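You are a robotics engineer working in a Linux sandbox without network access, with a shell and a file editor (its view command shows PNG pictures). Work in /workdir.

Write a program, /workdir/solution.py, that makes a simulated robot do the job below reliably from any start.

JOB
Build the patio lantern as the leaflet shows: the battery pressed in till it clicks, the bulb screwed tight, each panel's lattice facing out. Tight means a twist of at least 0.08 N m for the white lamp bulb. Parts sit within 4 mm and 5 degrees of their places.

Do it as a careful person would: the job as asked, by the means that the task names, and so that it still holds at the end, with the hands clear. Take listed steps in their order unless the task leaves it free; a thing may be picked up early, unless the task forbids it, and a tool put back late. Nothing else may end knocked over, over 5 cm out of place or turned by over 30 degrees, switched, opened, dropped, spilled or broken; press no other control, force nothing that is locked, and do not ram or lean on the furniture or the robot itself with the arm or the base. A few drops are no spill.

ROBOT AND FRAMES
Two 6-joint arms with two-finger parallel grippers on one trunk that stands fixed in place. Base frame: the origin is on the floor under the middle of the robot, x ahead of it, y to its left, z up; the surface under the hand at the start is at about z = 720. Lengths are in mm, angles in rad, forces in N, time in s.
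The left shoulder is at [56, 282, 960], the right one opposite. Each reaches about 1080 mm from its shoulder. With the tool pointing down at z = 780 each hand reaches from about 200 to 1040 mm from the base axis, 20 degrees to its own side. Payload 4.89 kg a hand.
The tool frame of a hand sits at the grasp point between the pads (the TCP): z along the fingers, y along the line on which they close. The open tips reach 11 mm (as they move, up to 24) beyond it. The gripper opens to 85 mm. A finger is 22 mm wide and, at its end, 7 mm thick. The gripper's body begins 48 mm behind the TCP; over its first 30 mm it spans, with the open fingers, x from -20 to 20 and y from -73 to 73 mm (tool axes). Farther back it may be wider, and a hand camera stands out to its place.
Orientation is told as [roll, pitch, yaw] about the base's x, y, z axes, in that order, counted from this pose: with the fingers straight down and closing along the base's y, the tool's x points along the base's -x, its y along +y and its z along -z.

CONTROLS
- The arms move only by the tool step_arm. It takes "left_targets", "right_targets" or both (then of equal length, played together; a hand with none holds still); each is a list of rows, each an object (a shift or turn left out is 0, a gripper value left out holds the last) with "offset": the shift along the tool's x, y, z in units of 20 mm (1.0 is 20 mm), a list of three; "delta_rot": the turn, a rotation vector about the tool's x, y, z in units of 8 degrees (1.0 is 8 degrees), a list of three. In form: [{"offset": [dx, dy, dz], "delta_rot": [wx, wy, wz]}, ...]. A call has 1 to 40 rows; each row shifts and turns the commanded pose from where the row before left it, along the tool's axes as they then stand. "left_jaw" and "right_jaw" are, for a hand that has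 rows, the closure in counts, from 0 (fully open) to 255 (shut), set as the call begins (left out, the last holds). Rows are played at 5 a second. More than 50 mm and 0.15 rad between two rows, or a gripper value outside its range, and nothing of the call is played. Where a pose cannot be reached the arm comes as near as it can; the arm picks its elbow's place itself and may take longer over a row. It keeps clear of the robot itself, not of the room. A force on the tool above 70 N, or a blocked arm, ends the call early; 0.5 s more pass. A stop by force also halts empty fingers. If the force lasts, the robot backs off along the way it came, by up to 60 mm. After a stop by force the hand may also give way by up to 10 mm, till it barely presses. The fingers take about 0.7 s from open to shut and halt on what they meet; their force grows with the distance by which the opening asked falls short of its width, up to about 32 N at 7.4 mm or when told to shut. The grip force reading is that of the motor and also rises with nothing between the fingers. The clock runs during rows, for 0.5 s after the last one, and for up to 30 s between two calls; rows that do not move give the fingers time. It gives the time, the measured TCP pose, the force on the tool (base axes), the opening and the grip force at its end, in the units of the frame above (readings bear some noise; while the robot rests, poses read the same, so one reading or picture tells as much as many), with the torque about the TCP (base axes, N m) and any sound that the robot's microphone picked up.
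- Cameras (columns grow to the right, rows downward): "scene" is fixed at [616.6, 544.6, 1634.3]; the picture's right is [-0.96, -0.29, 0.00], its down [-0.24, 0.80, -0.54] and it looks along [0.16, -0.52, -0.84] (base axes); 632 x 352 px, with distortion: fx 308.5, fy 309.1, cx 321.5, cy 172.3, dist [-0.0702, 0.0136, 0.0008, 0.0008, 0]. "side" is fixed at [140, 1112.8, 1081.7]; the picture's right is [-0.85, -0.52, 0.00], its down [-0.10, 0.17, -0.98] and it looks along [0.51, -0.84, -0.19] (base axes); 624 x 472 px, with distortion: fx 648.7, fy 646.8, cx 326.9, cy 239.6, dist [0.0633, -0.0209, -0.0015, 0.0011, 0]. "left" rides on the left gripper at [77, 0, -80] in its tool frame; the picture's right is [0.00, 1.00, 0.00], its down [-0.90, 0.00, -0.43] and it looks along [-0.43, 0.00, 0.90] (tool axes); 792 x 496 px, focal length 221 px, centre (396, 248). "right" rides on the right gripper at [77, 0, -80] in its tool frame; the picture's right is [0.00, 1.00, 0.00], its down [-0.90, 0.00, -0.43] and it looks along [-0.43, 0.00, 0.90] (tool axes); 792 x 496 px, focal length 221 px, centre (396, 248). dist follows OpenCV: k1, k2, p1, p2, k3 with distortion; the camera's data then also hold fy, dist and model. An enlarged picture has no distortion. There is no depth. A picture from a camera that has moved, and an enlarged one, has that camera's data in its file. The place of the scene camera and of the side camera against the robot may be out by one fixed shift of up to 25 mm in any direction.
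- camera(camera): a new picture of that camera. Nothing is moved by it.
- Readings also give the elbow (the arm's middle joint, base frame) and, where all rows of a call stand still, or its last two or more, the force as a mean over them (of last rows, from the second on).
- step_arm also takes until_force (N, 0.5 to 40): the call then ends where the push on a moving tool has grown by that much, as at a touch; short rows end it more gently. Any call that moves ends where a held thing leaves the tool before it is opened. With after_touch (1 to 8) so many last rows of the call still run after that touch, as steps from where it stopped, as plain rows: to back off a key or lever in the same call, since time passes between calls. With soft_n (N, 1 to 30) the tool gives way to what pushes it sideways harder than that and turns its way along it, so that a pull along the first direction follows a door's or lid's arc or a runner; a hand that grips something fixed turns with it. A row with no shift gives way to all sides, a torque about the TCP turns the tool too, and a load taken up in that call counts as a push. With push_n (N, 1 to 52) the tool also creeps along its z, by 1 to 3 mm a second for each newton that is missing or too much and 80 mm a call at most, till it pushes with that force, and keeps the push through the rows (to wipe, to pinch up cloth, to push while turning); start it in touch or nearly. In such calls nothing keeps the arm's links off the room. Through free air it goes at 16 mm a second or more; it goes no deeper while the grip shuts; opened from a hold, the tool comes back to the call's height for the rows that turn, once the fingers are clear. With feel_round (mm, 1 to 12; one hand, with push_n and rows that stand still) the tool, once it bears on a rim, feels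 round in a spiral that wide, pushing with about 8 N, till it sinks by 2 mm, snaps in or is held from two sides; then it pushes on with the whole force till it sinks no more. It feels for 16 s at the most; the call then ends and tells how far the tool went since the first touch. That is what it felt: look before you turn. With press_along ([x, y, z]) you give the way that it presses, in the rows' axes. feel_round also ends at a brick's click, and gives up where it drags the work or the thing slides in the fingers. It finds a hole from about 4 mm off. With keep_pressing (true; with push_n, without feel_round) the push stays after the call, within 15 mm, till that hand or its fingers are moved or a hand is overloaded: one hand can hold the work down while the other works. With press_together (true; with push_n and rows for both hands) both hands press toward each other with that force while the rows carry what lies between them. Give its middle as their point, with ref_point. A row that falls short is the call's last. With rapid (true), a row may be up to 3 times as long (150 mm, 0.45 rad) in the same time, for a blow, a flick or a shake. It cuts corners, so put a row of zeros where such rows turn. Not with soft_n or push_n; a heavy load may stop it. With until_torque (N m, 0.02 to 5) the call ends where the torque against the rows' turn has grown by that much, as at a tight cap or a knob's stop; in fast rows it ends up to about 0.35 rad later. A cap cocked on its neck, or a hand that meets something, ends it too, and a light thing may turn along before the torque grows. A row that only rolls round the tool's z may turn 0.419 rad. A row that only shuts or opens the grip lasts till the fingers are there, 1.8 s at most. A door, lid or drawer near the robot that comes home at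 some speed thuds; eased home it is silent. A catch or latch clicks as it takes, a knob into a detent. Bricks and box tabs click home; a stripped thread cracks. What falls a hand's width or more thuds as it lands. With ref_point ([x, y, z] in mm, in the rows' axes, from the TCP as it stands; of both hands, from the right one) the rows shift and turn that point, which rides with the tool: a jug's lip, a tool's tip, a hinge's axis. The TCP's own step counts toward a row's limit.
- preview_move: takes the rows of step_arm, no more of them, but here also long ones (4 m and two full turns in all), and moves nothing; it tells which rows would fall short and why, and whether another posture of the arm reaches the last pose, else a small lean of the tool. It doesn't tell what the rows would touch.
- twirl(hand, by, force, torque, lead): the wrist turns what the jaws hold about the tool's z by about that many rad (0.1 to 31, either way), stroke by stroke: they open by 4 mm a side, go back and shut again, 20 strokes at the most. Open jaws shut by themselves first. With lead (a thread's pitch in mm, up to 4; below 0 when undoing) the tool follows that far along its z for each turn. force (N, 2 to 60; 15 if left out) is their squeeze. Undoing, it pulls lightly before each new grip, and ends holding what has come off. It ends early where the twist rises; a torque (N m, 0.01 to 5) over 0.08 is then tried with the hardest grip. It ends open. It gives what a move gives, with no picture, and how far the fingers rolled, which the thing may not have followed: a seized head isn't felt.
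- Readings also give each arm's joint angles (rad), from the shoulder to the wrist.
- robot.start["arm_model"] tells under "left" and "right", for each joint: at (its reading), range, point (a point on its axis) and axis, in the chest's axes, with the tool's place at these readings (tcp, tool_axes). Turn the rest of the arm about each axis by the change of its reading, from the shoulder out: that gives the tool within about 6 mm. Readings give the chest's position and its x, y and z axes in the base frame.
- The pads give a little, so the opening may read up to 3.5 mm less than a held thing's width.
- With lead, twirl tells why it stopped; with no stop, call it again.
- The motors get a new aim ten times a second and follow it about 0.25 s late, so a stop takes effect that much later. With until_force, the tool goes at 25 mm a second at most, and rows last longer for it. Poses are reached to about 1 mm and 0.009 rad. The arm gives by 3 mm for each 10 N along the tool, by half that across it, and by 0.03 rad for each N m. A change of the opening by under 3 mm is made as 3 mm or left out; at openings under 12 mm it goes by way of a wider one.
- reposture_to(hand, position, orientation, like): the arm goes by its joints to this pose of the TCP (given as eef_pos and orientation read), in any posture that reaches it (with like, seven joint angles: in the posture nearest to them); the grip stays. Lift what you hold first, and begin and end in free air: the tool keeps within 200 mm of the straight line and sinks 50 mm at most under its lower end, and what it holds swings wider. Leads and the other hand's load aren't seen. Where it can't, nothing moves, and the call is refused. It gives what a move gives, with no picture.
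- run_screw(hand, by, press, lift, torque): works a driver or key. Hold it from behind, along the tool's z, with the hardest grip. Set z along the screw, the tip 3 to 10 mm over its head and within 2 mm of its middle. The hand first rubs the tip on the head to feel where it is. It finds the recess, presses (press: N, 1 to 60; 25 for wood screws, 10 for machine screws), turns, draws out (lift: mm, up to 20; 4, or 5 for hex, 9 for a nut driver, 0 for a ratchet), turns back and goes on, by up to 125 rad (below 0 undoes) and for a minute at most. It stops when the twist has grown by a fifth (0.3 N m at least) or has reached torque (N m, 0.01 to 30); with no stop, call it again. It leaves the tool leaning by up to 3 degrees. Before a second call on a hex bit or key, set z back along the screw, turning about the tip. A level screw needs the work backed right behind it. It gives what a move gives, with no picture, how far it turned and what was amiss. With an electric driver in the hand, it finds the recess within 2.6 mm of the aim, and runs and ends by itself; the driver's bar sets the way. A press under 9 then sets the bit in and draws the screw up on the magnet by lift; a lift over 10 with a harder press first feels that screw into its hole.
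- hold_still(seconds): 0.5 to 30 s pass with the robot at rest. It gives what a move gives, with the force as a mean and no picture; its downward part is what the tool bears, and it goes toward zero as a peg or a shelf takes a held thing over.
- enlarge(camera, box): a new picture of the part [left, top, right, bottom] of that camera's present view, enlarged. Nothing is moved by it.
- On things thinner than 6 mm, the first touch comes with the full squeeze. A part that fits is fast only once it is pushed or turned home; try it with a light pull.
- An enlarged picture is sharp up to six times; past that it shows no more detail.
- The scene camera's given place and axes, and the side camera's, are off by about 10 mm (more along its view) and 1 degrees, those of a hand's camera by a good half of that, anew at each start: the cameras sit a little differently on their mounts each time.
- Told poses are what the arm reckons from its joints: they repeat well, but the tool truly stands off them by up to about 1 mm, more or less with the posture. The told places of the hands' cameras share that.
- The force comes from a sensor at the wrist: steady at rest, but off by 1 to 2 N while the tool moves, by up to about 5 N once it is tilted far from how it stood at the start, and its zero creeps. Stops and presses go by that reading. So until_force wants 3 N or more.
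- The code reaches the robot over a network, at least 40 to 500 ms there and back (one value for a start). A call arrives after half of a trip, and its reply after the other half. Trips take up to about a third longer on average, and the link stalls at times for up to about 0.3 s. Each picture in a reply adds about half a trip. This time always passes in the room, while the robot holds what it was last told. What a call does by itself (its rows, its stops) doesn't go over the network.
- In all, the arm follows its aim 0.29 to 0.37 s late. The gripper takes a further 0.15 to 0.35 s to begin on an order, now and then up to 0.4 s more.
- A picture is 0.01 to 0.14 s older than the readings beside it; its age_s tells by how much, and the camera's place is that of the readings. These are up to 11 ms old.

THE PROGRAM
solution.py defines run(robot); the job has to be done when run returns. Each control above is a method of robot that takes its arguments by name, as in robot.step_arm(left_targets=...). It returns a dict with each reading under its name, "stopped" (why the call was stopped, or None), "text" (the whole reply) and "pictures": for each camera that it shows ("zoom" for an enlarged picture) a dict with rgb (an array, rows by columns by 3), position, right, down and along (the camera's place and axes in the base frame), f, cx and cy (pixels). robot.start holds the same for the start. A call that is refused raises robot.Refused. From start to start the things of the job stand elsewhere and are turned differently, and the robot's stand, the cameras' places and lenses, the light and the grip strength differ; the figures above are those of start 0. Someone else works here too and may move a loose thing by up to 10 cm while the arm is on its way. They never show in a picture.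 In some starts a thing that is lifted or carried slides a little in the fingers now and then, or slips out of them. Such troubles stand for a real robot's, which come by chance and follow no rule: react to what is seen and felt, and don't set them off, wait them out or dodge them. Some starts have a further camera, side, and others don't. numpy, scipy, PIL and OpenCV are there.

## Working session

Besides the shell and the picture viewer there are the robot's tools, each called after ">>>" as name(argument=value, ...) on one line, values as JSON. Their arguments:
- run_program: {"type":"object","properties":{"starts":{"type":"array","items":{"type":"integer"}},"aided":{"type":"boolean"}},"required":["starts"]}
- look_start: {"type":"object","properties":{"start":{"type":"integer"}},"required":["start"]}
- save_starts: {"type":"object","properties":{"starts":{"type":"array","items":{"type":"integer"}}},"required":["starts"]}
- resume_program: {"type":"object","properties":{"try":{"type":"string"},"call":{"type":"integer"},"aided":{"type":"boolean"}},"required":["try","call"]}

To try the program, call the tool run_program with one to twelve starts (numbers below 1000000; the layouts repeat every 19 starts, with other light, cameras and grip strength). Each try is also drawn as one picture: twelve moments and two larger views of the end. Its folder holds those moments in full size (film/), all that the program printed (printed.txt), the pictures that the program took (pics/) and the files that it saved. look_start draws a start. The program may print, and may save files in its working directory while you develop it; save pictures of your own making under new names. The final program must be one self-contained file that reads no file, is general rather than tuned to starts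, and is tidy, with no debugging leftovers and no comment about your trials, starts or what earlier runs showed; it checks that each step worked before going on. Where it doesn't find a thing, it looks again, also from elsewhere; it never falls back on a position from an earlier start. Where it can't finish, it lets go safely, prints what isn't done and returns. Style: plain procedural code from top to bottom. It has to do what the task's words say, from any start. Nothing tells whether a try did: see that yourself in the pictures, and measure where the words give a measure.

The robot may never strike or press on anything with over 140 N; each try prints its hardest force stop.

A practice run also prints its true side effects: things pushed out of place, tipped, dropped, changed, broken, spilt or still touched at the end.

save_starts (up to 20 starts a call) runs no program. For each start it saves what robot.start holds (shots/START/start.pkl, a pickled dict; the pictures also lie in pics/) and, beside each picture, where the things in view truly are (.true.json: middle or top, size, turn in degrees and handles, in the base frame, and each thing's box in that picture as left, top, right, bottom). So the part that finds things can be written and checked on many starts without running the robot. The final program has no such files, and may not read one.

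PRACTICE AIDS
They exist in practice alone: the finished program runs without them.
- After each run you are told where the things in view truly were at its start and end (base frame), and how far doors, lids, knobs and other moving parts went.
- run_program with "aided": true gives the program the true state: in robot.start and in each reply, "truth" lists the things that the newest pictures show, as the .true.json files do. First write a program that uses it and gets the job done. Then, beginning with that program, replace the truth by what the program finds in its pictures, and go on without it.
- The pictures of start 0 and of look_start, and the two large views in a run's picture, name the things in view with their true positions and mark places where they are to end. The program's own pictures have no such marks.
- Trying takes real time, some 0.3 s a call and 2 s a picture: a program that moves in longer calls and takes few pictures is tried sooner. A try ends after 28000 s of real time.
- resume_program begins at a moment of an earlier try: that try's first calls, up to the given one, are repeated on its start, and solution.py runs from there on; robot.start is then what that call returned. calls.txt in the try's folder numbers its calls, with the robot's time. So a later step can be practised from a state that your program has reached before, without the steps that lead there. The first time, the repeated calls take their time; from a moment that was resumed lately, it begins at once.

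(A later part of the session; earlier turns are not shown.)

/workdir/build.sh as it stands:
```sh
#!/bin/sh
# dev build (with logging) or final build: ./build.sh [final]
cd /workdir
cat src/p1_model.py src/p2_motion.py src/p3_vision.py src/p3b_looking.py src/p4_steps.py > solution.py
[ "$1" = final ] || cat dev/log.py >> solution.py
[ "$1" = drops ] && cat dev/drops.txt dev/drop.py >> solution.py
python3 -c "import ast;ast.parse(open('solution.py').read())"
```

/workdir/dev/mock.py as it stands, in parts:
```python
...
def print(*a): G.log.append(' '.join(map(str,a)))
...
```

```bash
cd /workdir; cat src/p3b_looking.py | head -420
```

```text
# ---------------------------------------------------------------- finding things

# The ways a thing can rest on the table, each with the turn about the vertical that leaves it looking alike.
RESTING = {
    'base': [(frame(), 90)],
    'roof': [(frame(), 90)],
    'leaflet': [(frame(y=30), 360)],
    'post holder': [(frame(), 180)],
    'panel holder': [(frame(), 180)],
    'battery': [(frame((0, 18, 11), x=90), 180), (frame(), 180), (frame((-18, 0, 30), y=90), 180)],
    'bulb': [(frame((0, 37, 18), x=90), 180), (frame(), 5)],
    'post': [(frame((0, 78, 10), x=90), 180), (frame(), 90)],
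    'panel': [(frame((0, 69.5, 2.15), x=90), 180)],
}
# Place, yaw and lean from which the left hand looks over the table; the right one's are mirrored.
LOOKOUTS = [((620, 200, 1230), 0, 8), ((850, 200, 1060), 0, 10), ((730, 420, 1120), -75, 5), ((520, 220, 1080), 0, 10)]
FAIR = 0.6
STAGES = ((3000, 12, 5), (1500, 24, 4), (700, 40, 3), (300, 80, 2), (150, 150, 1.5), (80, 200, 1))


def tints(cell, view, points):
    """How much redder, brighter and bluer than the table the picture is at these points."""
    red, green, blue = np.log((values_at(view, view.rgb, points) + 8) / (cell.wood[view.hand] + 8)).T
    return red - green, green, blue - green


def table_seen(cell, view):
    """Notes the table's colour in a wide view and returns the points of that colour that join the table's middle."""
    spots = grid(np.arange(560, 900, 15.0), np.arange(-500, 500, 15.0), [TABLE])
    cell.wood[view.hand] = np.median(values_at(view, view.rgb, spots[in_picture(view, spots)]), 0)
    xs, ys = np.arange(330, 1300, 3.0), np.arange(-800, 800, 3.0)
    spots = grid(xs, ys, [TABLE])
    redder, brighter, bluer = tints(cell, view, spots)
    wooden = in_picture(view, spots) & (abs(redder) < 0.1) & (brighter > -0.6) & (bluer < 0.1)
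    wooden = cv2.morphologyEx(wooden.reshape(len(xs), -1).astype(np.uint8), cv2.MORPH_OPEN, np.ones((11, 11)))
    labels = cv2.connectedComponents(wooden)[1].ravel()
    middle = (labels > 0) & (abs(spots[:, 0] - 750) < 150) & (abs(spots[:, 1]) < 450)
    return spots[np.isin(labels, labels[middle]), :2]


def map_table(cell):
    """Notes the table's outline as the lines that bound it."""
    man_lookout(cell, LOOKOUTS[0])
    views = [view_from(cell, hand, cell.robot.camera(camera=hand)['pictures'][hand]) for hand in SIDE]
    corners = cv2.convexHull(np.float32(np.vstack([table_seen(cell, view) for view in views])))
    cell.table = ConvexHull(cv2.approxPolyDP(corners, 3, True)[:, 0]).equations


def likely_spots(cell, view, thing, height):
    """Free places on the table where the colour at that height could be the thing's."""
    step = 4.0 if thing.kind in ('battery', 'bulb', 'post') else 8.0
    spots = grid(np.arange(330, 1150, step), np.arange(-800, 800, step), [TABLE + height])
    spots = spots[in_picture(view, spots) & (inside_table(cell, spots) > 0)]
    spots = spots[unhidden(cell, view, spots + 20 * UP)]
    redder, brighter, bluer = tints(cell, view, spots)
    spots = spots[{'battery': redder < -0.15, 'bulb': (brighter > 0) & (bluer > 0.04), 'post': brighter < -0.25}.get(
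        thing.kind, np.ones(len(spots), bool))]
    return spots[gaps(spots, besides(cell, thing)) > 8] - (0, 0, height)


def candidates(cell, view, thing):
    """The poses on the table in which a thing's edges best suit a view, each after its merit."""
    found = []
    for attitude, period in RESTING[thing.kind]:
        relocate(cell, thing, attitude)
        edges = np.vstack([edges_of(part, np.array([0, 0, 2000.0])) for part in [thing] + riders(cell, thing)])
        edges = edges[(edges[:, 2] > 1) | (thing.kind == 'leaflet')]
        spots = likely_spots(cell, view, thing, 0 if thing.kind == 'leaflet' else middle_of(thing)[2])
        yaws = steps(15, 2.5) if thing.kind == 'leaflet' else range(0, 360 if riders(cell, thing) else period, 5)
        turns = [frame(z=yaw) for yaw in yaws]
        if len(spots):
            merits = scores(view, edges, combined(turns, spots), 3).reshape(len(turns), -1) / len(edges)
            for _ in range(40):
                i, j = np.unravel_index(np.argmax(merits), merits.shape)
                shifts = spots[j] + grid(steps(8, 2), steps(8, 2), [0])
                near = combined([turns[i] @ frame(z=yaw) for yaw in steps(4, 1)], shifts)
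                finer = scores(view, edges, near, 1.5) / len(edges)
                found.append((finer.max(), near[np.argmax(finer)] @ attitude))
                merits[:, norm(spots - spots[j], axis=1) < 20] = -1
    return sorted(found, key=lambda entry: -entry[0])[:5]


def close_up(cell, hand, things, margin=15):
    parts = things + [rider for thing in things for rider in riders(cell, thing)]
    return picture_of(cell, hand, np.vstack([placed(part.pose, outline(part.kind)) for part in parts]), margin)


def fit_resting(cell, view, thing, reach, swing=6):
    """Fits a thing that rests within so many mm and degrees of its noted pose, and tells how well."""
    turns = [frame(z=yaw) for yaw in steps(swing, 1.5)]
    nudge(cell, [view], thing, frame(middle_of(thing)), turns, grid(steps(reach, 1.5), steps(reach, 1.5), [0]))
    doubt = (3, 3, 0.3, 0.05, 0.05, 3) if view.hand in cell.calibrated else (8, 8, 8, 1.5, 1.5, 3)
    return refine(cell, [view], [(thing, frame(middle_of(thing)), doubt)])[0]


def turned_round(thing, angle):
    """A thing's pose turned about the vertical through its middle."""
    return frame(middle_of(thing), z=angle) @ frame(-middle_of(thing)) @ thing.pose


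def best_of(cell, view, thing, poses, reach):
    """Fits a thing from each of these poses, keeps the best fit and tells how good it is."""
    fits = []
    for pose in poses:
        relocate(cell, thing, pose)
        fits.append((fit_resting(cell, view, thing, reach), thing.pose))
    merit, pose = max(fits, key=lambda fit: fit[0])
    relocate(cell, thing, pose)
    return merit


def right_way_round(cell, view, thing):
    """Tries the poses that look much like a thing's noted one: turned round, or one slot further."""
    turns = {'base': QUARTERS, 'bulb': (0, 180), 'panel holder': (0, 180)}.get(thing.kind, (0,))
    shifts = (0, 61, -61) if 'holder' in thing.kind else (0,)
    return best_of(cell, view, thing, [turned_round(thing, turn) @ frame((0, by, 0)) for turn in turns for by in shifts], 9)


def face_shown(view, thing, across, levels):
    """Which broad side of a thing is turned to a view, and a grid of points on it; None if seen too flat."""
    eye = placed(inv(thing.pose), view.pose[None, :3, 3])[0] - centre_of(thing.kind)
    if abs(eye[1]) < 0.25 * norm(eye):
        return 0, None
    side = np.sign(eye[1])
    return side, placed(thing.pose, grid(across, [side * SOLIDS[thing.kind][0][1][1]], levels))


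def lattice_vote(cell, view, panel):
    """1 if a view shows the lattice on the side where it is noted, -1 if on the other, else 0."""
    side, points = face_shown(view, panel, steps(40, 2), np.arange(36, 124, 2.0))
    if side:
        rows = [points + rise * panel.pose[:3, 2] for rise in (-6, 0, 6)]
        shown = np.all([in_picture(view, row) & unhidden(cell, view, row) for row in rows], 0)
        if shown.sum() > 200:
            below, here, above = [tints(cell, view, row[shown])[1] for row in rows]
            barred = np.percentile(abs(here - (below + above) / 2), 60) > 0.06
            return -side if barred else side
    return 0


def label_vote(view, battery):
    """Positive if a view shows the battery's large lettering toward its noted top, negative if toward its foot."""
    levels = np.r_[np.arange(5, 12), np.arange(25, 32)]
    side, points = face_shown(view, battery, steps(24, 0.5), levels)
    if not side:
        return 0
    rows = values_at(view, view.rgb, points)[:, 0].reshape(-1, len(levels))
    lower, upper = cv2.GaussianBlur(rows, (1, 0), 0, sigmaY=1.5).std(0).reshape(2, -1).mean(1)
    return upper - lower


def tell_sides(cell, views, thing):
    """Settles what the edges leave open: a battery's top, and a panel's lattice side."""
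    if thing.kind == 'battery' and sum(label_vote(view, thing) for view in views) < 0:
        thing.pose = upended(thing.kind, thing.pose)
    for panel in [thing] + riders(cell, thing):
        if panel.kind == 'panel' and sum(lattice_vote(cell, view, panel) for view in views) < 0:
            panel.pose = panel.pose @ frame(z=180)


def off_colour(cell, views, thing):
    """Whether what is taken for the battery is green in none of the views."""
    points = placed(thing.pose, centre_of(thing.kind) + grid(steps(24, 4), steps(6, 3), steps(12, 4)))
    return thing.kind == 'battery' and all(np.percentile(tints(cell, view, points)[0], 15) > -0.35 for view in views)


def search(cell, views, thing):
    """Looks for a lost thing all over the table, and takes a close-up to bear it out."""
    last, ranked = thing.pose, []
    masked = [unexplained(cell, view, thing) for view in views]
    found = [(view, *entry) for view in masked for entry in candidates(cell, view, thing)]
    thing.on = None
    for view, merit, pose in found:
        relocate(cell, thing, pose)
        right_way_round(cell, view, thing)
        hits, count = edges_met(cell, [view], thing)
        ranked.append((merit + hits / (count + 20), view.hand, thing.pose))
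    for _, hand, pose in sorted(ranked, key=lambda entry: -entry[0])[:2]:
        relocate(cell, thing, pose)
        view = close_up(cell, hand, [thing], 20)
        if right_way_round(cell, view, thing) > FAIR and not off_colour(cell, [view], thing):
            tell_sides(cell, [view] + views, thing)
            return
    thing.on = 'lost'
    relocate(cell, thing, last)


def turns_about(vectors):
    """Poses for a stack of rotation vectors in degrees."""
    poses = np.tile(np.eye(4), (len(vectors), 1, 1))
    poses[:, :3, :3] = Rotation.from_rotvec(np.radians(vectors)).as_matrix()
    return poses


def tumbles(kind, dice, count):
    """Ways in which a fallen part may be turned about its middle: flat on a side, or tipped up from there."""
    sides = np.array([shifted(attitude, -attitude[:3, 3]) for attitude, _ in RESTING[kind]])
    spin = np.where(dice.random(count) < 0.7, 90 * dice.integers(0, 4, count), dice.uniform(0, 360, count))
    tip = np.where(dice.random(count) < 0.3, 0, np.minimum(abs(dice.normal(0, 42, count)), 90))
    yaw = dice.uniform(0, 360, count)
    turns = [turns_about(np.outer(angles, axis)) for angles, axis in ((yaw, UP), (tip, (1, 0, 0)), (spin, UP))]
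    return turns[0] @ turns[1] @ turns[2] @ sides[dice.integers(0, len(sides), count)]


def climb(views, kind, poses, stages, let_down=None):
    """Jolts poses of a part's middle, stage by stage, toward those that best suit the views; returns the part's poses.

    A stage is how many poses are kept, how often each is jolted, and by how much.
    """
    dice, centre = np.random.default_rng(0), centre_of(kind)
    edges = edges_of(SimpleNamespace(kind=kind, pose=frame(-centre)), np.array([0, 2000.0, 0]))
    edges, merits = edges[dice.permutation(len(edges))[:48]], np.zeros(len(poses))
    for count, tries, blur in ((len(poses), 1, stages[0][2]),) + stages:
        poses = np.repeat(poses[np.argsort(-merits)[:count]], tries, 0)
        if tries > 1:
            jolts = dice.normal(0, blur, (len(poses), 6)) * (np.arange(len(poses)) % tries > 0)[:, None]
            poses = shifted(poses @ turns_about(1.2 * jolts[:, 3:]), jolts[:, :3])
        for some in np.array_split(poses, len(poses) // 5000 + 1) if let_down else ():
            let_down(some, 25 - 5 * blur)
        merits = sum(scores(view, edges, poses, blur) for view in views).reshape(count, -1)
        poses, merits = poses.reshape(count, -1, 4, 4)[np.arange(count), merits.argmax(1)], merits.max(1)
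    kept = []
    for pose in poses[np.argsort(-merits)]:
        if all(norm(pose[:3, 3] - other[:3, 3]) > 6 for other in kept):
            kept.append(pose)
    return [pose @ frame(-centre) for pose in kept]


def fallen_poses(cell, views, thing, spot):
    """The poses in which a part best suits the views, resting on whatever is there round a spot."""
    dice, ticks, corners = np.random.default_rng(thing.tries), steps(360, 3), outline(thing.kind) - centre_of(thing.kind)
    ground = heights(cell, spot + grid(ticks, ticks, [0]), besides(cell, thing)).reshape(len(ticks), -1)
    ground = cv2.erode(ground, np.ones((3, 3)))

    def let_down(poses, sunk):
        points = placed(poses, corners)
        cells = np.clip(np.rint((points[..., :2] - spot[:2] - ticks[0]) / 3).astype(int), 0, len(ticks) - 1)
        aloft = (points[..., 2] - ground[cells[..., 0], cells[..., 1]]).min(1)
        poses[:, 2, 3] += np.clip(aloft, -sunk, 0) - aloft

    poses = shifted(tumbles(thing.kind, dice, 400000), spot + dice.normal(0, 85, (400000, 3)) * (1, 1, 0))
    return climb(views, thing.kind, poses, STAGES, let_down)[:10]


def stuck_poses(cell, views, thing):
    """The poses in which a part best suits the views when it stands in a free seat or holder slot, or is stuck there."""
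    dice, found = np.random.default_rng(thing.tries), []
    for host, seats in [(the(cell, 'base'), SEATS)] + [(holder, SLOTS) for holder in all_of(cell, thing.kind + ' holder')]:
        for seat in free_seats(cell, thing, host, seats[thing.kind]):
            tilts = turns_about(dice.normal(0, 1, (4000, 3)) * dice.uniform(0, 9, (4000, 1)) * (1, 1, 0.2))
            poses = shifted(host.pose @ seat @ tilts @ frame(centre_of(thing.kind)), dice.exponential(6, (4000, 1)) * UP)
            found += [host.pose @ seat] + climb(views, thing.kind, poses, STAGES[4:])[:1]
    return found


def locate(cell, views, thing, spot):
    """Notes the pose round a spot that the views bear out best for a lost part, if there is one."""
    masked, fits = [unexplained(cell, view, thing) for view in views], [(0, thing.pose)]
    fallen, stuck = fallen_poses(cell, masked, thing, spot), stuck_poses(cell, views, thing)
    if thing.kind == 'bulb':
        fallen += [upended('bulb', pose) for pose in fallen]
    thing.on = None
    for poses, shown, least in ((fallen, masked, FAIR), (stuck, views, FAIR + 0.1)):
        for pose in poses:
            thing.pose = pose
            refine(cell, shown, [(thing, frame(middle_of(thing)), (3, 3, 3, 3, 3, 3))])
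            hits, count = edges_met(cell, shown, thing)
            if not off_colour(cell, views, thing):
                fits.append((hits - least * count - 10, thing.pose))
    merit, thing.pose = max(fits, key=lambda fit: fit[0])
    thing.on = None if merit > 0 else 'lost'


def look_round(cell, thing):
    """Looks for a lost part from several sides, all round the place where it was last."""
    hand, last, spot = cell.hand, thing.pose, middle_of(thing) * (1, 1, 0) + (TABLE + 50) * UP
    park(cell, OTHER[hand])
    views = []
    for yaw, lean, height in ((-70, 25, 1020), (0, 28, 1020), (70, 25, 1020), (0, -5, 1060)):
        tool = vantage(cell, hand, spot, yaw * SIDE[hand], lean, height)
        if tool is not None:
            travel(cell, hand, tool)
            views.append(picture_of(cell, hand, spot[None], 220))
    if views:
        locate(cell, views, thing, spot)
    if thing.on is None:
        # A part that toppled has its foot toward the place where it came down.
        toppled = norm(thing.pose[:2, 3] - last[:2, 3]) > norm(upended(thing.kind, thing.pose)[:2, 3] - last[:2, 3])
        if thing.kind in SLOTS and (thing.pose[2, 2] < 0 if abs(thing.pose[2, 2]) > 0.6 else toppled):
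            thing.pose = upended(thing.kind, thing.pose)
        tell_sides(cell, views + [close_up(cell, hand, [thing])], thing)


def man_lookout(cell, lookout):
    (x, y, z), yaw, lean = lookout
    for hand, side in SIDE.items():
        travel(cell, hand, pointing((x, y * side, z), yaw * side, lean))


def find(cell, things, hands=tuple(SIDE)):
    """Looks round where a part was last, and then over the table from one lookout after the other."""
    for thing in things:
        if thing.kind in SEATS and thing.pose[2, 3] > 0 and not held_by(cell, cell.hand):
            look_round(cell, thing)
    for lookout in LOOKOUTS:
        missing = [thing for thing in things if thing.on == 'lost']
        if missing:
            man_lookout(cell, lookout)
            field = grid((460, 1000), (-180, 560), (TABLE, TABLE + 160))
            views = [picture_of(cell, hand, field * (1, SIDE[hand], 1)) for hand in hands]
            for thing in missing:
                search(cell, views, thing)
    missing = [thing.kind for thing in things if thing.on == 'lost']
    if missing:
        raise Setback(f'the {" and the ".join(missing)} cannot be seen anywhere')


def vantage(cell, hand, point, yaw, lean, height):
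    """The pose of that turn and height from which a hand best sees a point, or None."""
    camera = pointing((0, 0, height), yaw, lean) @ MOUNT
    sight = camera[:3, :3] @ (0, -0.25, 1)
    ideal = pointing(point - camera[:3, 3] - sight * (point[2] - camera[2, 3]) / sight[2] + (0, 0, height), yaw, lean)
    shifts = np.array(sorted(grid(steps(160, 20), steps(160, 20), [0]), key=norm))
    tools = shifted(np.tile(ideal, (len(shifts), 1, 1)), shifts)
    fine = reachable(hand, tools, 0.15) & (room(cell, hand, tools, 85) > 30)
    return tools[np.argmax(fine)] if fine.any() else None


def solve_mount(sightings, base_pose):
    """The camera's mounting error and the base's pose that explain some sightings, and the worst miss in mm.

    A sighting is the camera's told pose and the base's pose as seen from the camera.
    """
    points = np.array(corners_of(78, 78, 30))
    start = frame((*base_pose[:2, 3], TABLE), z=heading(base_pose))
    doubt = np.r_[4, 4, 9, np.radians([0.7] * 3), 30, 30, 0.3, np.radians([0.02, 0.02, 5])]

    def misses(unknown):
        error, pose = screw(unknown[:6] * doubt[:6]), start @ screw(unknown[6:] * doubt[6:])
        seen = np.array([placed(sighting, points) for _, sighting in sightings])
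        expected = np.array([placed(inv(told @ error) @ pose, points) for told, _ in sightings])
        return expected[..., :2] / expected[..., 2:] * seen[..., 2:] - seen[..., :2]

    def residuals(unknown):
        shifts = misses(unknown).mean(1, keepdims=True)
        return np.r_[((misses(unknown) - shifts) / 0.12).ravel(), (shifts / 0.5).ravel(), unknown]

    unknown = least_squares(residuals, np.zeros(12)).x
    return screw(unknown[:6] * doubt[:6]), start @ screw(unknown[6:] * doubt[6:]), abs(misses(unknown)).max()


def agreeing(sightings, base_pose):
    """As many of some sightings as bear each other out."""
    while solve_mount(sightings, base_pose)[2] > 1.8:
        fewer = [sightings[:i] + sightings[i + 1:] for i in range(len(sightings))]
        sightings = min(fewer, key=lambda some: solve_mount(some, base_pose)[2])
    return sightings


def calibrate(cell, hand):
    """Works out how a hand's camera really sits, by looking at the base from all round."""
    base, sightings, kept = the(cell, 'base'), [], []
    base.on = 'lost'
    find(cell, [base], [hand])
    take_hand(cell, hand)
    for yaw, lean, height in ((0, 20, 1100), (-65, 0, 960), (-130, 10, 990), (0, -10, 960), (65, 10, 960), (130, -10, 1020)):
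        tool = vantage(cell, hand, middle_of(base), (yaw + 12 * cell.setbacks) * SIDE[hand], lean, height)
        if tool is None:
            continue
        travel(cell, hand, tool)
        view, before = close_up(cell, hand, [base], 25), base.pose
        if best_of(cell, view, base, [raised(before, rise) for rise in steps(12, 4)], 18) > 0.75:
            sightings.append((view.pose @ inv(cell.mount_error[hand]), inv(view.pose) @ base.pose))
            kept = agreeing(sightings, base.pose)
            cell.mount_error[hand], base.pose, _ = solve_mount(kept, base.pose)
        else:
            base.pose = before
    if len(kept) < 4:
        raise Setback(f'the {hand} camera did not get a good look at the base')
    cell.calibrated.add(hand)


def survey(cell):
    """Finds the table and everything on it, but for parts that were lost on the way to their seats."""
    for hand in SIDE:
        if hand not in cell.calibrated:
            if not cell.wood:
                map_table(cell)
            calibrate(cell, hand)
            if len(cell.calibrated) == 2:
                map_table(cell)
    find(cell, [thing for thing in cell.things if thing.on == 'lost' and not thing.tries])


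def look_at(cell, hand, thing, reach=12, swing=6):
    """Fits a resting thing anew from where the hand is; what is not there any more counts as lost."""
    missing = thing.on or thing
    view = close_up(cell, hand, [missing], 20)
    if fit_resting(cell, view, missing, reach, swing) > FAIR:
        if thing is missing:
            return
        nudge(cell, [view], thing, thing.pose, [frame(x=lean) for lean in steps(7, 0.5)], np.zeros((1, 3)))
        if refine(cell, [view], [(thing, thing.pose, (1, 1, 0.3, 1, 1, 3))])[0] > FAIR:
            return
        missing = thing
    missing.on = 'lost'
    raise Setback(f'the {missing.kind} is not where it was')


def look_with_both(cell, hand, things):
    return [close_up(cell, either, things) for either in (hand, OTHER[hand])]


def fit_with_host(cell, views, thing, host, pivot, doubt, turns, shifts):
    """Fits a part, and the thing that it goes into, to both hands' views; tells how well for each.

    The other hand's view is first brought into line with the working hand's, on whichever of the two that sees well.
    """
    own, other = views
```

```bash
cd /workdir; ./build.sh final; md5sum solution.py; wc -l solution.py; grep -n "pickle\|open(\|truth\|TODO" solution.py
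```

```text
f02005234722b5340a3cde2488b4d92d  solution.py
2209 solution.py
1722:def slides_into_open(cell, panel):
1786:    brinks, (free, hemmed_in) = slides_to_edge(cell, panel), slides_into_open(cell, panel)
```

>>> run_program(starts=[91,98,99,100,101,102,103,104,105,106,107,108])

```text
start 91: the program ran to its end; ended at 950 s after 447 calls; force stops 0; side effects: none; picture: runs/032_start91/film.png
truly, at the start (base frame, mm): lantern base middle [772.0, -74.0, 743.0], turned -172.0 degrees; grooved post middle [850.0, -278.0, 808.0], turned -88.0 degrees; grooved post middle [853.0, -339.0, 808.0], turned -88.0 degrees; grooved post middle [855.0, -401.0, 808.0], turned -88.0 degrees; grooved post middle [858.0, -463.0, 808.0], turned -88.0 degrees; lattice panel middle [893.0, 249.0, 797.0], turned -30.0 degrees; lattice panel middle [863.0, 197.0, 797.0], turned -30.0 degrees; lattice panel middle [833.0, 145.0, 797.0], turned -30.0 degrees; lattice panel middle [804.0, 93.0, 797.0], turned -30.0 degrees; lantern roof middle [632.0, -320.0, 748.0], turned 177.0 degrees; green battery pack middle [576.0, 217.0, 731.0], turned 93.0 degrees; white lamp bulb middle [637.0, -106.0, 738.0], turned -10.0 degrees; post holder middle [854.0, -370.0, 737.0], turned 2.0 degrees; panel holder middle [850.0, 175.0, 734.0], turned -30.0 degrees
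truly, at the end (base frame, mm): lantern base middle [701.0, -73.0, 743.0], turned -177.0 degrees; grooved post middle [639.0, -18.0, 812.0], turned -87.0 degrees; grooved post middle [645.0, -134.0, 812.0], turned 3.0 degrees; grooved post middle [755.0, -11.0, 812.0], turned 3.0 degrees; grooved post middle [762.0, -128.0, 812.0], turned 2.0 degrees; lattice panel middle [758.0, -69.0, 819.0], turned 93.0 degrees; lattice panel middle [703.0, -131.0, 819.0], turned 3.0 degrees; lattice panel middle [698.0, -15.0, 820.0], turned -177.0 degrees; lattice panel middle [642.0, -77.0, 819.0], turned -87.0 degrees; lantern roof middle [700.0, -73.0, 907.0], turned -177.0 degrees; green battery pack middle [699.0, -41.0, 752.0], turned -178.0 degrees; white lamp bulb middle [701.0, -85.0, 793.0], turned 5.0 degrees
The lantern is built.

start 98: the program ran to its end; ended at 1105 s after 468 calls; force stops 0; side effects: none; picture: runs/032_start98/film.png
truly, at the start (base frame, mm): lantern base middle [754.0, 47.0, 743.0], turned 86.0 degrees; grooved post middle [857.0, -158.0, 808.0], turned -81.0 degrees; grooved post middle [867.0, -220.0, 808.0], turned -81.0 degrees; grooved post middle [876.0, -281.0, 808.0], turned -81.0 degrees; grooved post middle [885.0, -342.0, 808.0], turned -81.0 degrees; lattice panel middle [880.0, 432.0, 797.0], turned -4.0 degrees; lattice panel middle [876.0, 372.0, 797.0], turned -4.0 degrees; lattice panel middle [872.0, 312.0, 797.0], turned -4.0 degrees; lattice panel middle [868.0, 252.0, 797.0], turned -4.0 degrees; lantern roof middle [675.0, -254.0, 748.0], turned -112.0 degrees; green battery pack middle [705.0, 482.0, 731.0], turned -21.0 degrees; white lamp bulb middle [745.0, 398.0, 738.0], turned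 -50.0 degrees; post holder middle [871.0, -250.0, 737.0], turned 9.0 degrees; panel holder middle [874.0, 346.0, 734.0], turned -4.0 degrees
truly, at the end (base frame, mm): lantern base middle [753.0, 46.0, 743.0], turned 87.0 degrees; grooved post middle [692.0, -9.0, 812.0], turned -93.0 degrees; grooved post middle [697.0, 107.0, 812.0], turned -3.0 degrees; grooved post middle [807.0, -15.0, 812.0], turned -3.0 degrees; grooved post middle [813.0, 101.0, 812.0], turned -3.0 degrees; lattice panel middle [809.0, 43.0, 820.0], turned 87.0 degrees; lattice panel middle [755.0, 104.0, 819.0], turned 177.0 degrees; lattice panel middle [749.0, -12.0, 819.0], turned -3.0 degrees; lattice panel middle [695.0, 49.0, 820.0], turned -93.0 degrees; lantern roof middle [753.0, 45.0, 907.0], turned -93.0 degrees; green battery pack middle [784.0, 44.0, 752.0], turned -93.0 degrees; white lamp bulb middle [741.0, 46.0, 793.0], turned -21.0 degrees
The lantern is built.

start 99: the program ran to its end; ended at 1003 s after 458 calls; force stops 0; side effects: none; picture: runs/032_start99/film.png
truly, at the start (base frame, mm): lantern base middle [738.0, -57.0, 743.0], turned -50.0 degrees; grooved post middle [854.0, -225.0, 808.0], turned -96.0 degrees; grooved post middle [847.0, -286.0, 808.0], turned -96.0 degrees; grooved post middle [840.0, -348.0, 808.0], turned -96.0 degrees; grooved post middle [833.0, -410.0, 808.0], turned -96.0 degrees; lattice panel middle [764.0, 353.0, 797.0], turned -22.0 degrees; lattice panel middle [741.0, 297.0, 797.0], turned -22.0 degrees; lattice panel middle [719.0, 242.0, 797.0], turned -22.0 degrees; lattice panel middle [696.0, 186.0, 797.0], turned -22.0 degrees; lantern roof middle [666.0, -390.0, 748.0], turned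 -28.0 degrees; green battery pack middle [561.0, 281.0, 731.0], turned -29.0 degrees; white lamp bulb middle [683.0, 104.0, 738.0], turned 72.0 degrees; panel holder middle [731.0, 273.0, 734.0], turned -22.0 degrees; post holder middle [843.0, -317.0, 737.0], turned -6.0 degrees
truly, at the end (base frame, mm): lantern base middle [711.0, -31.0, 743.0], turned -49.0 degrees; grooved post middle [629.0, -26.0, 812.0], turned -50.0 degrees; grooved post middle [706.0, -114.0, 812.0], turned -139.0 degrees; grooved post middle [716.0, 51.0, 812.0], turned -139.0 degrees; grooved post middle [793.0, -37.0, 812.0], turned -48.0 degrees; lattice panel middle [755.0, 8.0, 819.0], turned 131.0 degrees; lattice panel middle [750.0, -75.0, 819.0], turned 41.0 degrees; lattice panel middle [672.0, 13.0, 819.0], turned -138.0 degrees; lattice panel middle [667.0, -70.0, 819.0], turned -48.0 degrees; lantern roof middle [711.0, -31.0, 907.0], turned 42.0 degrees; green battery pack middle [687.0, -53.0, 752.0], turned 131.0 degrees; white lamp bulb middle [720.0, -23.0, 793.0], turned 135.0 degrees
The lantern is built.

start 100: the program ran to its end; ended at 1055 s after 518 calls; force stops 0; side effects: none; picture: runs/032_start100/film.png
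truly, at the start (base frame, mm): lantern base middle [679.0, -66.0, 743.0], turned -81.0 degrees; grooved post middle [893.0, -254.0, 808.0], turned -79.0 degrees; grooved post middle [905.0, -314.0, 808.0], turned -79.0 degrees; grooved post middle [917.0, -375.0, 808.0], turned -79.0 degrees; grooved post middle [929.0, -436.0, 808.0], turned -79.0 degrees; lattice panel middle [695.0, 296.0, 797.0], turned 23.0 degrees; lattice panel middle [719.0, 240.0, 797.0], turned 23.0 degrees; lattice panel middle [742.0, 185.0, 797.0], turned 23.0 degrees; lattice panel middle [765.0, 130.0, 797.0], turned 23.0 degrees; lantern roof middle [712.0, -454.0, 748.0], turned 81.0 degrees; green battery pack middle [935.0, 193.0, 731.0], turned 35.0 degrees; white lamp bulb middle [890.0, -135.0, 738.0], turned -132.0 degrees; panel holder middle [729.0, 216.0, 734.0], turned 23.0 degrees
truly, at the end (base frame, mm): lantern base middle [679.0, -66.0, 743.0], turned -81.0 degrees; grooved post middle [613.0, -18.0, 812.0], turned -81.0 degrees; grooved post middle [631.0, -132.0, 812.0], turned 10.0 degrees; grooved post middle [728.0, 0.0, 812.0], turned 8.0 degrees; grooved post middle [746.0, -115.0, 812.0], turned 9.0 degrees; lattice panel middle [736.0, -58.0, 820.0], turned 99.0 degrees; lattice panel middle [689.0, -124.0, 819.0], turned 8.0 degrees; lattice panel middle [670.0, -9.0, 819.0], turned -171.0 degrees; lattice panel middle [621.0, -75.0, 820.0], turned -81.0 degrees; lantern roof middle [680.0, -67.0, 907.0], turned 99.0 degrees; green battery pack middle [648.0, -71.0, 752.0], turned -81.0 degrees; white lamp bulb middle [691.0, -65.0, 793.0], turned 107.0 degrees
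Setback: the post slipped out of the fingers.
The lantern is built.

start 101: the program ran to its end; ended at 850 s after 415 calls; force stops 0; side effects: none; picture: runs/032_start101/film.png
truly, at the start (base frame, mm): lantern base middle [735.0, 74.0, 743.0], turned -171.0 degrees; grooved post middle [840.0, -83.0, 808.0], turned -67.0 degrees; grooved post middle [864.0, -140.0, 808.0], turned -67.0 degrees; grooved post middle [889.0, -197.0, 808.0], turned -67.0 degrees; grooved post middle [913.0, -254.0, 808.0], turned -67.0 degrees; lattice panel middle [815.0, 436.0, 797.0], turned 10.0 degrees; lattice panel middle [825.0, 377.0, 797.0], turned 10.0 degrees; lattice panel middle [836.0, 318.0, 797.0], turned 10.0 degrees; lattice panel middle [847.0, 259.0, 797.0], turned 10.0 degrees; lantern roof middle [679.0, -215.0, 748.0], turned -94.0 degrees; green battery pack middle [636.0, 481.0, 731.0], turned 43.0 degrees; white lamp bulb middle [585.0, 248.0, 738.0], turned 14.0 degrees; panel holder middle [830.0, 352.0, 734.0], turned 10.0 degrees; post holder middle [877.0, -169.0, 737.0], turned 23.0 degrees
truly, at the end (base frame, mm): lantern base middle [735.0, 74.0, 743.0], turned -172.0 degrees; grooved post middle [669.0, 123.0, 812.0], turned -82.0 degrees; grooved post middle [686.0, 8.0, 812.0], turned 9.0 degrees; grooved post middle [784.0, 140.0, 812.0], turned 8.0 degrees; grooved post middle [801.0, 25.0, 812.0], turned 8.0 degrees; lattice panel middle [792.0, 82.0, 819.0], turned 98.0 degrees; lattice panel middle [744.0, 16.0, 819.0], turned 8.0 degrees; lattice panel middle [726.0, 131.0, 819.0], turned -172.0 degrees; lattice panel middle [677.0, 66.0, 819.0], turned -82.0 degrees; lantern roof middle [735.0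, 74.0, 907.0], turned -82.0 degrees; green battery pack middle [730.0, 106.0, 752.0], turned 8.0 degrees; white lamp bulb middle [737.0, 62.0, 793.0], turned -26.0 degrees
The lantern is built.

start 102: the program ran to its end; ended at 987 s after 447 calls; force stops 0; side effects: none; picture: runs/032_start102/film.png
truly, at the start (base frame, mm): lantern base middle [799.0, 32.0, 743.0], turned 75.0 degrees; grooved post middle [793.0, -128.0, 808.0], turned -89.0 degrees; grooved post middle [795.0, -190.0, 808.0], turned -89.0 degrees; grooved post middle [796.0, -252.0, 808.0], turned -89.0 degrees; grooved post middle [798.0, -314.0, 808.0], turned -89.0 degrees; lattice panel middle [727.0, 389.0, 797.0], turned 15.0 degrees; lattice panel middle [743.0, 331.0, 797.0], turned 15.0 degrees; lattice panel middle [758.0, 273.0, 797.0], turned 15.0 degrees; lattice panel middle [774.0, 215.0, 797.0], turned 15.0 degrees; lantern roof middle [636.0, -300.0, 748.0], turned -103.0 degrees; green battery pack middle [579.0, 300.0, 731.0], turned -33.0 degrees; white lamp bulb middle [582.0, 420.0, 738.0], turned 61.0 degrees; post holder middle [796.0, -221.0, 737.0], turned 1.0 degrees; panel holder middle [749.0, 306.0, 734.0], turned 15.0 degrees
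truly, at the end (base frame, mm): lantern base middle [756.0, 31.0, 743.0], turned 91.0 degrees; grooved post middle [697.0, 89.0, 812.0], turned -89.0 degrees; grooved post middle [699.0, -28.0, 812.0], turned -88.0 degrees; grooved post middle [814.0, 90.0, 812.0], turned -178.0 degrees; grooved post middle [815.0, -26.0, 812.0], turned 1.0 degrees; lattice panel middle [815.0, 33.0, 819.0], turned 91.0 degrees; lattice panel middle [757.0, -26.0, 819.0], turned 1.0 degrees; lattice panel middle [755.0, 89.0, 819.0], turned -180.0 degrees; lattice panel middle [698.0, 31.0, 819.0], turned -89.0 degrees; lantern roof middle [756.0, 31.0, 907.0], turned -89.0 degrees; green battery pack middle [788.0, 32.0, 752.0], turned -90.0 degrees; white lamp bulb middle [744.0, 31.0, 793.0], turned 96.0 degrees
The lantern is built.

start 103: the program ran to its end; ended at 966 s after 447 calls; force stops 0; side effects: none; picture: runs/032_start103/film.png
truly, at the start (base frame, mm): lantern base middle [832.0, -62.0, 743.0], turned 81.0 degrees; grooved post middle [815.0, -276.0, 808.0], turned -69.0 degrees; grooved post middle [837.0, -334.0, 808.0], turned -69.0 degrees; grooved post middle [859.0, -392.0, 808.0], turned -69.0 degrees; grooved post middle [881.0, -450.0, 808.0], turned -69.0 degrees; lattice panel middle [805.0, 303.0, 797.0], turned -7.0 degrees; lattice panel middle [797.0, 244.0, 797.0], turned -7.0 degrees; lattice panel middle [789.0, 184.0, 797.0], turned -7.0 degrees; lattice panel middle [781.0, 125.0, 797.0], turned -7.0 degrees; lantern roof middle [638.0, -329.0, 748.0], turned -103.0 degrees; green battery pack middle [611.0, 243.0, 731.0], turned 144.0 degrees; white lamp bulb middle [633.0, 133.0, 738.0], turned 54.0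 degrees; panel holder middle [794.0, 218.0, 734.0], turned -7.0 degrees; post holder middle [848.0, -363.0, 737.0], turned 21.0 degrees
truly, at the end (base frame, mm): lantern base middle [732.0, -47.0, 743.0], turned 87.0 degrees; grooved post middle [671.0, -103.0, 812.0], turned -93.0 degrees; grooved post middle [676.0, 14.0, 812.0], turned -3.0 degrees; grooved post middle [787.0, -108.0, 812.0], turned -3.0 degrees; grooved post middle [793.0, 8.0, 812.0], turned -3.0 degrees; lattice panel middle [790.0, -50.0, 819.0], turned 87.0 degrees; lattice panel middle [734.0, 11.0, 819.0], turned 178.0 degrees; lattice panel middle [729.0, -105.0, 819.0], turned -3.0 degrees; lattice panel middle [674.0, -44.0, 819.0], turned -92.0 degrees; lantern roof middle [732.0, -48.0, 907.0], turned -93.0 degrees; green battery pack middle [764.0, -49.0, 752.0], turned -93.0 degrees; white lamp bulb middle [720.0, -47.0, 793.0], turned 127.0 degrees
The lantern is built.

start 104: the program ran to its end; ended at 1060 s after 488 calls; force stops 0; side effects: none; picture: runs/032_start104/film.png
truly, at the start (base frame, mm): lantern base middle [918.0, -27.0, 743.0], turned 161.0 degrees; grooved post middle [874.0, -212.0, 808.0], turned -69.0 degrees; grooved post middle [897.0, -270.0, 808.0], turned -69.0 degrees; grooved post middle [919.0, -328.0, 808.0], turned -69.0 degrees; grooved post middle [941.0, -386.0, 808.0], turned -69.0 degrees; lattice panel middle [864.0, 385.0, 797.0], turned 8.0 degrees; lattice panel middle [872.0, 326.0, 797.0], turned 8.0 degrees; lattice panel middle [880.0, 266.0, 797.0], turned 8.0 degrees; lattice panel middle [888.0, 207.0, 797.0], turned 8.0 degrees; lantern roof middle [687.0, -89.0, 748.0], turned 113.0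 degrees; green battery pack middle [660.0, 106.0, 731.0], turned -19.0 degrees; white lamp bulb middle [672.0, 332.0, 738.0], turned 118.0 degrees; post holder middle [908.0, -299.0, 737.0], turned 21.0 degrees; panel holder middle [876.0, 300.0, 734.0], turned 8.0 degrees
truly, at the end (base frame, mm): lantern base middle [760.0, 58.0, 743.0], turned 135.0 degrees; grooved post middle [677.0, 58.0, 812.0], turned -45.0 degrees; grooved post middle [759.0, -24.0, 812.0], turned -45.0 degrees; grooved post middle [760.0, 141.0, 812.0], turned 45.0 degrees; grooved post middle [842.0, 58.0, 812.0], turned 45.0 degrees; lattice panel middle [802.0, 99.0, 819.0], turned 135.0 degrees; lattice panel middle [801.0, 18.0, 819.0], turned 45.0 degrees; lattice panel middle [719.0, 100.0, 819.0], turned -135.0 degrees; lattice panel middle [718.0, 17.0, 819.0], turned -45.0 degrees; lantern roof middle [760.0, 58.0, 907.0], turned 135.0 degrees; green battery pack middle [782.0, 81.0, 752.0], turned -45.0 degrees; white lamp bulb middle [751.0, 50.0, 793.0], turned 136.0 degrees
The lantern is built.

start 105: the program ran to its end; ended at 1150 s after 480 calls; force stops 0; side effects: none; picture: runs/032_start105/film.png
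truly, at the start (base frame, mm): lantern base middle [844.0, -37.0, 743.0], turned 56.0 degrees; grooved post middle [859.0, -238.0, 808.0], turned -67.0 degrees; grooved post middle [883.0, -295.0, 808.0], turned -67.0 degrees; grooved post middle [908.0, -352.0, 808.0], turned -67.0 degrees; grooved post middle [932.0, -409.0, 808.0], turned -67.0 degrees; lattice panel middle [832.0, 313.0, 797.0], turned -6.0 degrees; lattice panel middle [826.0, 254.0, 797.0], turned -6.0 degrees; lattice panel middle [820.0, 194.0, 797.0], turned -6.0 degrees; lattice panel middle [814.0, 134.0, 797.0], turned -6.0 degrees; lantern roof middle [695.0, -288.0, 748.0], turned -84.0 degrees; green battery pack middle [629.0, 82.0, 731.0], turned 124.0 degrees; white lamp bulb middle [630.0, -27.0, 738.0], turned -99.0 degrees; post holder middle [896.0, -323.0, 737.0], turned 23.0 degrees; panel holder middle [823.0, 228.0, 734.0], turned -6.0 degrees
truly, at the end (base frame, mm): lantern base middle [696.0, -35.0, 743.0], turned 43.0 degrees; grooved post middle [614.0, -32.0, 812.0], turned -48.0 degrees; grooved post middle [694.0, -117.0, 812.0], turned -47.0 degrees; grooved post middle [698.0, 48.0, 812.0], turned -47.0 degrees; grooved post middle [778.0, -37.0, 812.0], turned -46.0 degrees; lattice panel middle [738.0, 5.0, 819.0], turned 133.0 degrees; lattice panel middle [737.0, -77.0, 819.0], turned 43.0 degrees; lattice panel middle [656.0, 8.0, 819.0], turned -136.0 degrees; lattice panel middle [654.0, -75.0, 819.0], turned -46.0 degrees; lantern roof middle [696.0, -35.0, 907.0], turned -46.0 degrees; green battery pack middle [718.0, -58.0, 752.0], turned -137.0 degrees; white lamp bulb middle [688.0, -26.0, 793.0], turned 73.0 degrees
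Setback: the battery slipped out of the fingers.
The lantern is built.

start 106: the program ran to its end; ended at 954 s after 455 calls; force stops 0; side effects: none; picture: runs/032_start106/film.png
truly, at the start (base frame, mm): lantern base middle [745.0, 39.0, 743.0], turned 169.0 degrees; grooved post middle [719.0, -167.0, 808.0], turned -73.0 degrees; grooved post middle [738.0, -226.0, 808.0], turned -73.0 degrees; grooved post middle [756.0, -285.0, 808.0], turned -73.0 degrees; grooved post middle [775.0, -344.0, 808.0], turned -73.0 degrees; lattice panel middle [729.0, 375.0, 797.0], turned -14.0 degrees; lattice panel middle [714.0, 317.0, 797.0], turned -14.0 degrees; lattice panel middle [700.0, 259.0, 797.0], turned -14.0 degrees; lattice panel middle [686.0, 201.0, 797.0], turned -14.0 degrees; lantern roof middle [569.0, -266.0, 748.0], turned 87.0 degrees; green battery pack middle [548.0, 427.0, 731.0], turned 4.0 degrees; white lamp bulb middle [456.0, 314.0, 738.0], turned 44.0 degrees; post holder middle [747.0, -255.0, 737.0], turned 17.0 degrees; panel holder middle [708.0, 292.0, 734.0], turned -14.0 degrees
truly, at the end (base frame, mm): lantern base middle [702.0, 26.0, 743.0], turned 167.0 degrees; grooved post middle [633.0, -18.0, 812.0], turned -103.0 degrees; grooved post middle [658.0, 95.0, 812.0], turned -13.0 degrees; grooved post middle [745.0, -43.0, 812.0], turned -13.0 degrees; grooved post middle [771.0, 70.0, 812.0], turned -13.0 degrees; lattice panel middle [758.0, 13.0, 819.0], turned 77.0 degrees; lattice panel middle [714.0, 83.0, 819.0], turned 168.0 degrees; lattice panel middle [689.0, -31.0, 819.0], turned -13.0 degrees; lattice panel middle [645.0, 38.0, 819.0], turned -102.0 degrees; lantern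 roof middle [702.0, 25.0, 907.0], turned 78.0 degrees; green battery pack middle [708.0, 57.0, 752.0], turned -12.0 degrees; white lamp bulb middle [699.0, 14.0, 793.0], turned 56.0 degrees
The lantern is built.

start 107: the program ran to its end; ended at 962 s after 422 calls; force stops 0; side effects: none; picture: runs/032_start107/film.png
truly, at the start (base frame, mm): lantern base middle [750.0, -47.0, 743.0], turned -83.0 degrees; grooved post middle [829.0, -249.0, 808.0], turned -112.0 degrees; grooved post middle [805.0, -307.0, 808.0], turned -112.0 degrees; grooved post middle [782.0, -364.0, 808.0], turned -112.0 degrees; grooved post middle [759.0, -422.0, 808.0], turned -112.0 degrees; lattice panel middle [761.0, 295.0, 797.0], turned 11.0 degrees; lattice panel middle [772.0, 236.0, 797.0], turned 11.0 degrees; lattice panel middle [783.0, 177.0, 797.0], turned 11.0 degrees; lattice panel middle [794.0, 118.0, 797.0], turned 11.0 degrees; lantern roof middle [602.0, -253.0, 748.0], turned 99.0 degrees; green battery pack middle [609.0, 115.0, 731.0], turned -67.0 degrees; white lamp bulb middle [565.0, 285.0, 738.0], turned -143.0 degrees; post holder middle [794.0, -335.0, 737.0], turned -22.0 degrees; panel holder middle [777.0, 211.0, 734.0], turned 11.0 degrees
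truly, at the end (base frame, mm): lantern base middle [750.0, -47.0, 743.0], turned -84.0 degrees; grooved post middle [686.0, 4.0, 812.0], turned -84.0 degrees; grooved post middle [698.0, -111.0, 812.0], turned -83.0 degrees; grooved post middle [801.0, 17.0, 812.0], turned -84.0 degrees; grooved post middle [814.0, -99.0, 812.0], turned -84.0 degrees; lattice panel middle [807.0, -42.0, 819.0], turned 96.0 degrees; lattice panel middle [756.0, -105.0, 819.0], turned 6.0 degrees; lattice panel middle [743.0, 11.0, 819.0], turned -174.0 degrees; lattice panel middle [692.0, -53.0, 819.0], turned -84.0 degrees; lantern roof middle [750.0, -48.0, 907.0], turned 96.0 degrees; green battery pack middle [718.0, -51.0, 752.0], turned 96.0 degrees; white lamp bulb middle [762.0, -46.0, 793.0], turned 131.0 degrees
The lantern is built.

start 108: the program ran to its end; ended at 1133 s after 480 calls; force stops 0; side effects: none; picture: runs/032_start108/film.png
truly, at the start (base frame, mm): lantern base middle [829.0, -26.0, 743.0], turned -118.0 degrees; grooved post middle [975.0, -198.0, 808.0], turned -117.0 degrees; grooved post middle [947.0, -254.0, 808.0], turned -117.0 degrees; grooved post middle [918.0, -309.0, 808.0], turned -117.0 degrees; grooved post middle [890.0, -364.0, 808.0], turned -117.0 degrees; lattice panel middle [890.0, 353.0, 797.0], turned -12.0 degrees; lattice panel middle [877.0, 295.0, 797.0], turned -12.0 degrees; lattice panel middle [865.0, 236.0, 797.0], turned -12.0 degrees; lattice panel middle [852.0, 177.0, 797.0], turned -12.0 degrees; lantern roof middle [726.0, -271.0, 748.0], turned -97.0 degrees; green battery pack middle [669.0, 293.0, 731.0], turned 101.0 degrees; white lamp bulb middle [643.0, 117.0, 738.0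], turned -135.0 degrees; panel holder middle [872.0, 269.0, 734.0], turned -12.0 degrees; post holder middle [933.0, -281.0, 737.0], turned -27.0 degrees
truly, at the end (base frame, mm): lantern base middle [740.0, 3.0, 743.0], turned -132.0 degrees; grooved post middle [658.0, -1.0, 812.0], turned -42.0 degrees; grooved post middle [737.0, 85.0, 812.0], turned -133.0 degrees; grooved post middle [744.0, -80.0, 812.0], turned -132.0 degrees; grooved post middle [823.0, 7.0, 812.0], turned -132.0 degrees; lattice panel middle [784.0, -37.0, 819.0], turned 48.0 degrees; lattice panel middle [780.0, 45.0, 819.0], turned 138.0 degrees; lattice panel middle [700.0, -40.0, 819.0], turned -42.0 degrees; lattice panel middle [697.0, 41.0, 819.0], turned -132.0 degrees; lantern roof middle [740.0, 3.0, 907.0], turned -42.0 degrees; green battery pack middle [717.0, 24.0, 752.0], turned -132.0 degrees; white lamp bulb middle [749.0, -5.0, 793.0], turned 133.0 degrees
Setback: the panel does not sit right.
The lantern is built.
```

```bash
cd /workdir; cat > tmp/e032.txt <<'EOF'
91 701,-73,-177 | 639,-18,812,-87;645,-134,812,3;755,-11,812,3;762,-128,812,2 | 758,-69,819,93;703,-131,819,3;698,-15,820,-177;642,-77,819,-87 | 700,-73,907,-177 | 699,-41,752,-178 | 701,-85,793
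98 753,46,87 | 692,-9,812,-93;697,107,812,-3;807,-15,812,-3;813,101,812,-3 | 809,43,820,87;755,104,819,177;749,-12,819,-3;695,49,820,-93 | 753,45,907,-93 | 784,44,752,-93 | 741,46,793
99 711,-31,-49 | 629,-26,812,-50;706,-114,812,-139;716,51,812,-139;793,-37,812,-48 | 755,8,819,131;750,-75,819,41;672,13,819,-138;667,-70,819,-48 | 711,-31,907,42 | 687,-53,752,131 | 720,-23,793
100 679,-66,-81 | 613,-18,812,-81;631,-132,812,10;728,0,812,8;746,-115,812,9 | 736,-58,820,99;689,-124,819,8;670,-9,819,-171;621,-75,820,-81 | 680,-67,907,99 | 648,-71,752,-81 | 691,-65,793
101 735,74,-172 | 669,123,812,-82;686,8,812,9;784,140,812,8;801,25,812,8 | 792,82,819,98;744,16,819,8;726,131,819,-172;677,66,819,-82 | 735,74,907,-82 | 730,106,752,8 | 737,62,793
102 756,31,91 | 697,89,812,-89;699,-28,812,-88;814,90,812,-178;815,-26,812,1 | 815,33,819,91;757,-26,819,1;755,89,819,-180;698,31,819,-89 | 756,31,907,-89 | 788,32,752,-90 | 744,31,793
103 732,-47,87 | 671,-103,812,-93;676,14,812,-3;787,-108,812,-3;793,8,812,-3 | 790,-50,819,87;734,11,819,178;729,-105,819,-3;674,-44,819,-92 | 732,-48,907,-93 | 764,-49,752,-93 | 720,-47,793
104 760,58,135 | 677,58,812,-45;759,-24,812,-45;760,141,812,45;842,58,812,45 | 802,99,819,135;801,18,819,45;719,100,819,-135;718,17,819,-45 | 760,58,907,135 | 782,81,752,-45 | 751,50,793
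105 696,-35,43 | 614,-32,812,-48;694,-117,812,-47;698,48,812,-47;778,-37,812,-46 | 738,5,819,133;737,-77,819,43;656,8,819,-136;654,-75,819,-46 | 696,-35,907,-46 | 718,-58,752,-137 | 688,-26,793
106 702,26,167 | 633,-18,812,-103;658,95,812,-13;745,-43,812,-13;771,70,812,-13 | 758,13,819,77;714,83,819,168;689,-31,819,-13;645,38,819,-102 | 702,25,907,78 | 708,57,752,-12 | 699,14,793
107 750,-47,-84 | 686,4,812,-84;698,-111,812,-83;801,17,812,-84;814,-99,812,-84 | 807,-42,819,96;756,-105,819,6;743,11,819,-174;692,-53,819,-84 | 750,-48,907,96 | 718,-51,752,96 | 762,-46,793
108 740,3,-132 | 658,-1,812,-42;737,85,812,-133;744,-80,812,-132;823,7,812,-132 | 784,-37,819,48;780,45,819,138;700,-40,819,-42;697,41,819,-132 | 740,3,907,-42 | 717,24,752,-132 | 749,-5,793
EOF
cat > dev/chk2.py <<'EOF'
import sys,numpy as np
w=lambda a,p:abs((a+p/2)%p-p/2)
for l in open(sys.argv[1]):
    s,r=l.split(' ',1); G=[[np.array(x.split(','),float) for x in g.split(';')] for g in r.split('|')]
    b=G[0][0]; a=np.radians(b[2]); R=np.array([[np.cos(a),-np.sin(a)],[np.sin(a),np.cos(a)]]); L=lambda p:np.r_[(p[:2]-b[:2])@R,p[2]]
    D=[];A=[];S=set()
    for p in G[1]: q=L(p); D.append(np.linalg.norm(abs(q)-(58,58,812))); A.append(w(p[3]-b[2],90)); S.add(('o',*np.sign(q[:2])))
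    for p in G[2]:
        q=L(p); k=round(np.degrees(np.arctan2(q[1],q[0]))/90)*90; S.add(k%360)
        D.append(np.linalg.norm(q-(58*np.cos(np.radians(k)),58*np.sin(np.radians(k)),819.5))); A.append(w(p[3]-90-b[2]-k,360))
    p=G[3][0]; D.append(np.linalg.norm(L(p)-(0,0,907))); A.append(w(p[3]-b[2],90))
    p=G[4][0]; D.append(np.linalg.norm(L(p)-(0,-32,752))); A.append(w(p[3]-b[2],180))
    D.append(np.linalg.norm(L(G[5][0])-(0,12,793)))
    print(s,'seats',len(S),'worst mm %.1f deg %.0f'%(max(D),max(A)))
EOF
python3 dev/chk2.py tmp/e032.txt
```

```text
91 seats 8 worst mm 1.5 deg 1
98 seats 8 worst mm 2.0 deg 0
99 seats 8 worst mm 1.4 deg 1
100 seats 8 worst mm 1.4 deg 1
101 seats 8 worst mm 1.2 deg 1
102 seats 8 worst mm 1.5 deg 1
103 seats 8 worst mm 1.2 deg 1
104 seats 8 worst mm 1.1 deg 0
105 seats 8 worst mm 1.6 deg 1
106 seats 8 worst mm 1.3 deg 1
107 seats 8 worst mm 1.4 deg 1
108 seats 8 worst mm 1.7 deg 1
```

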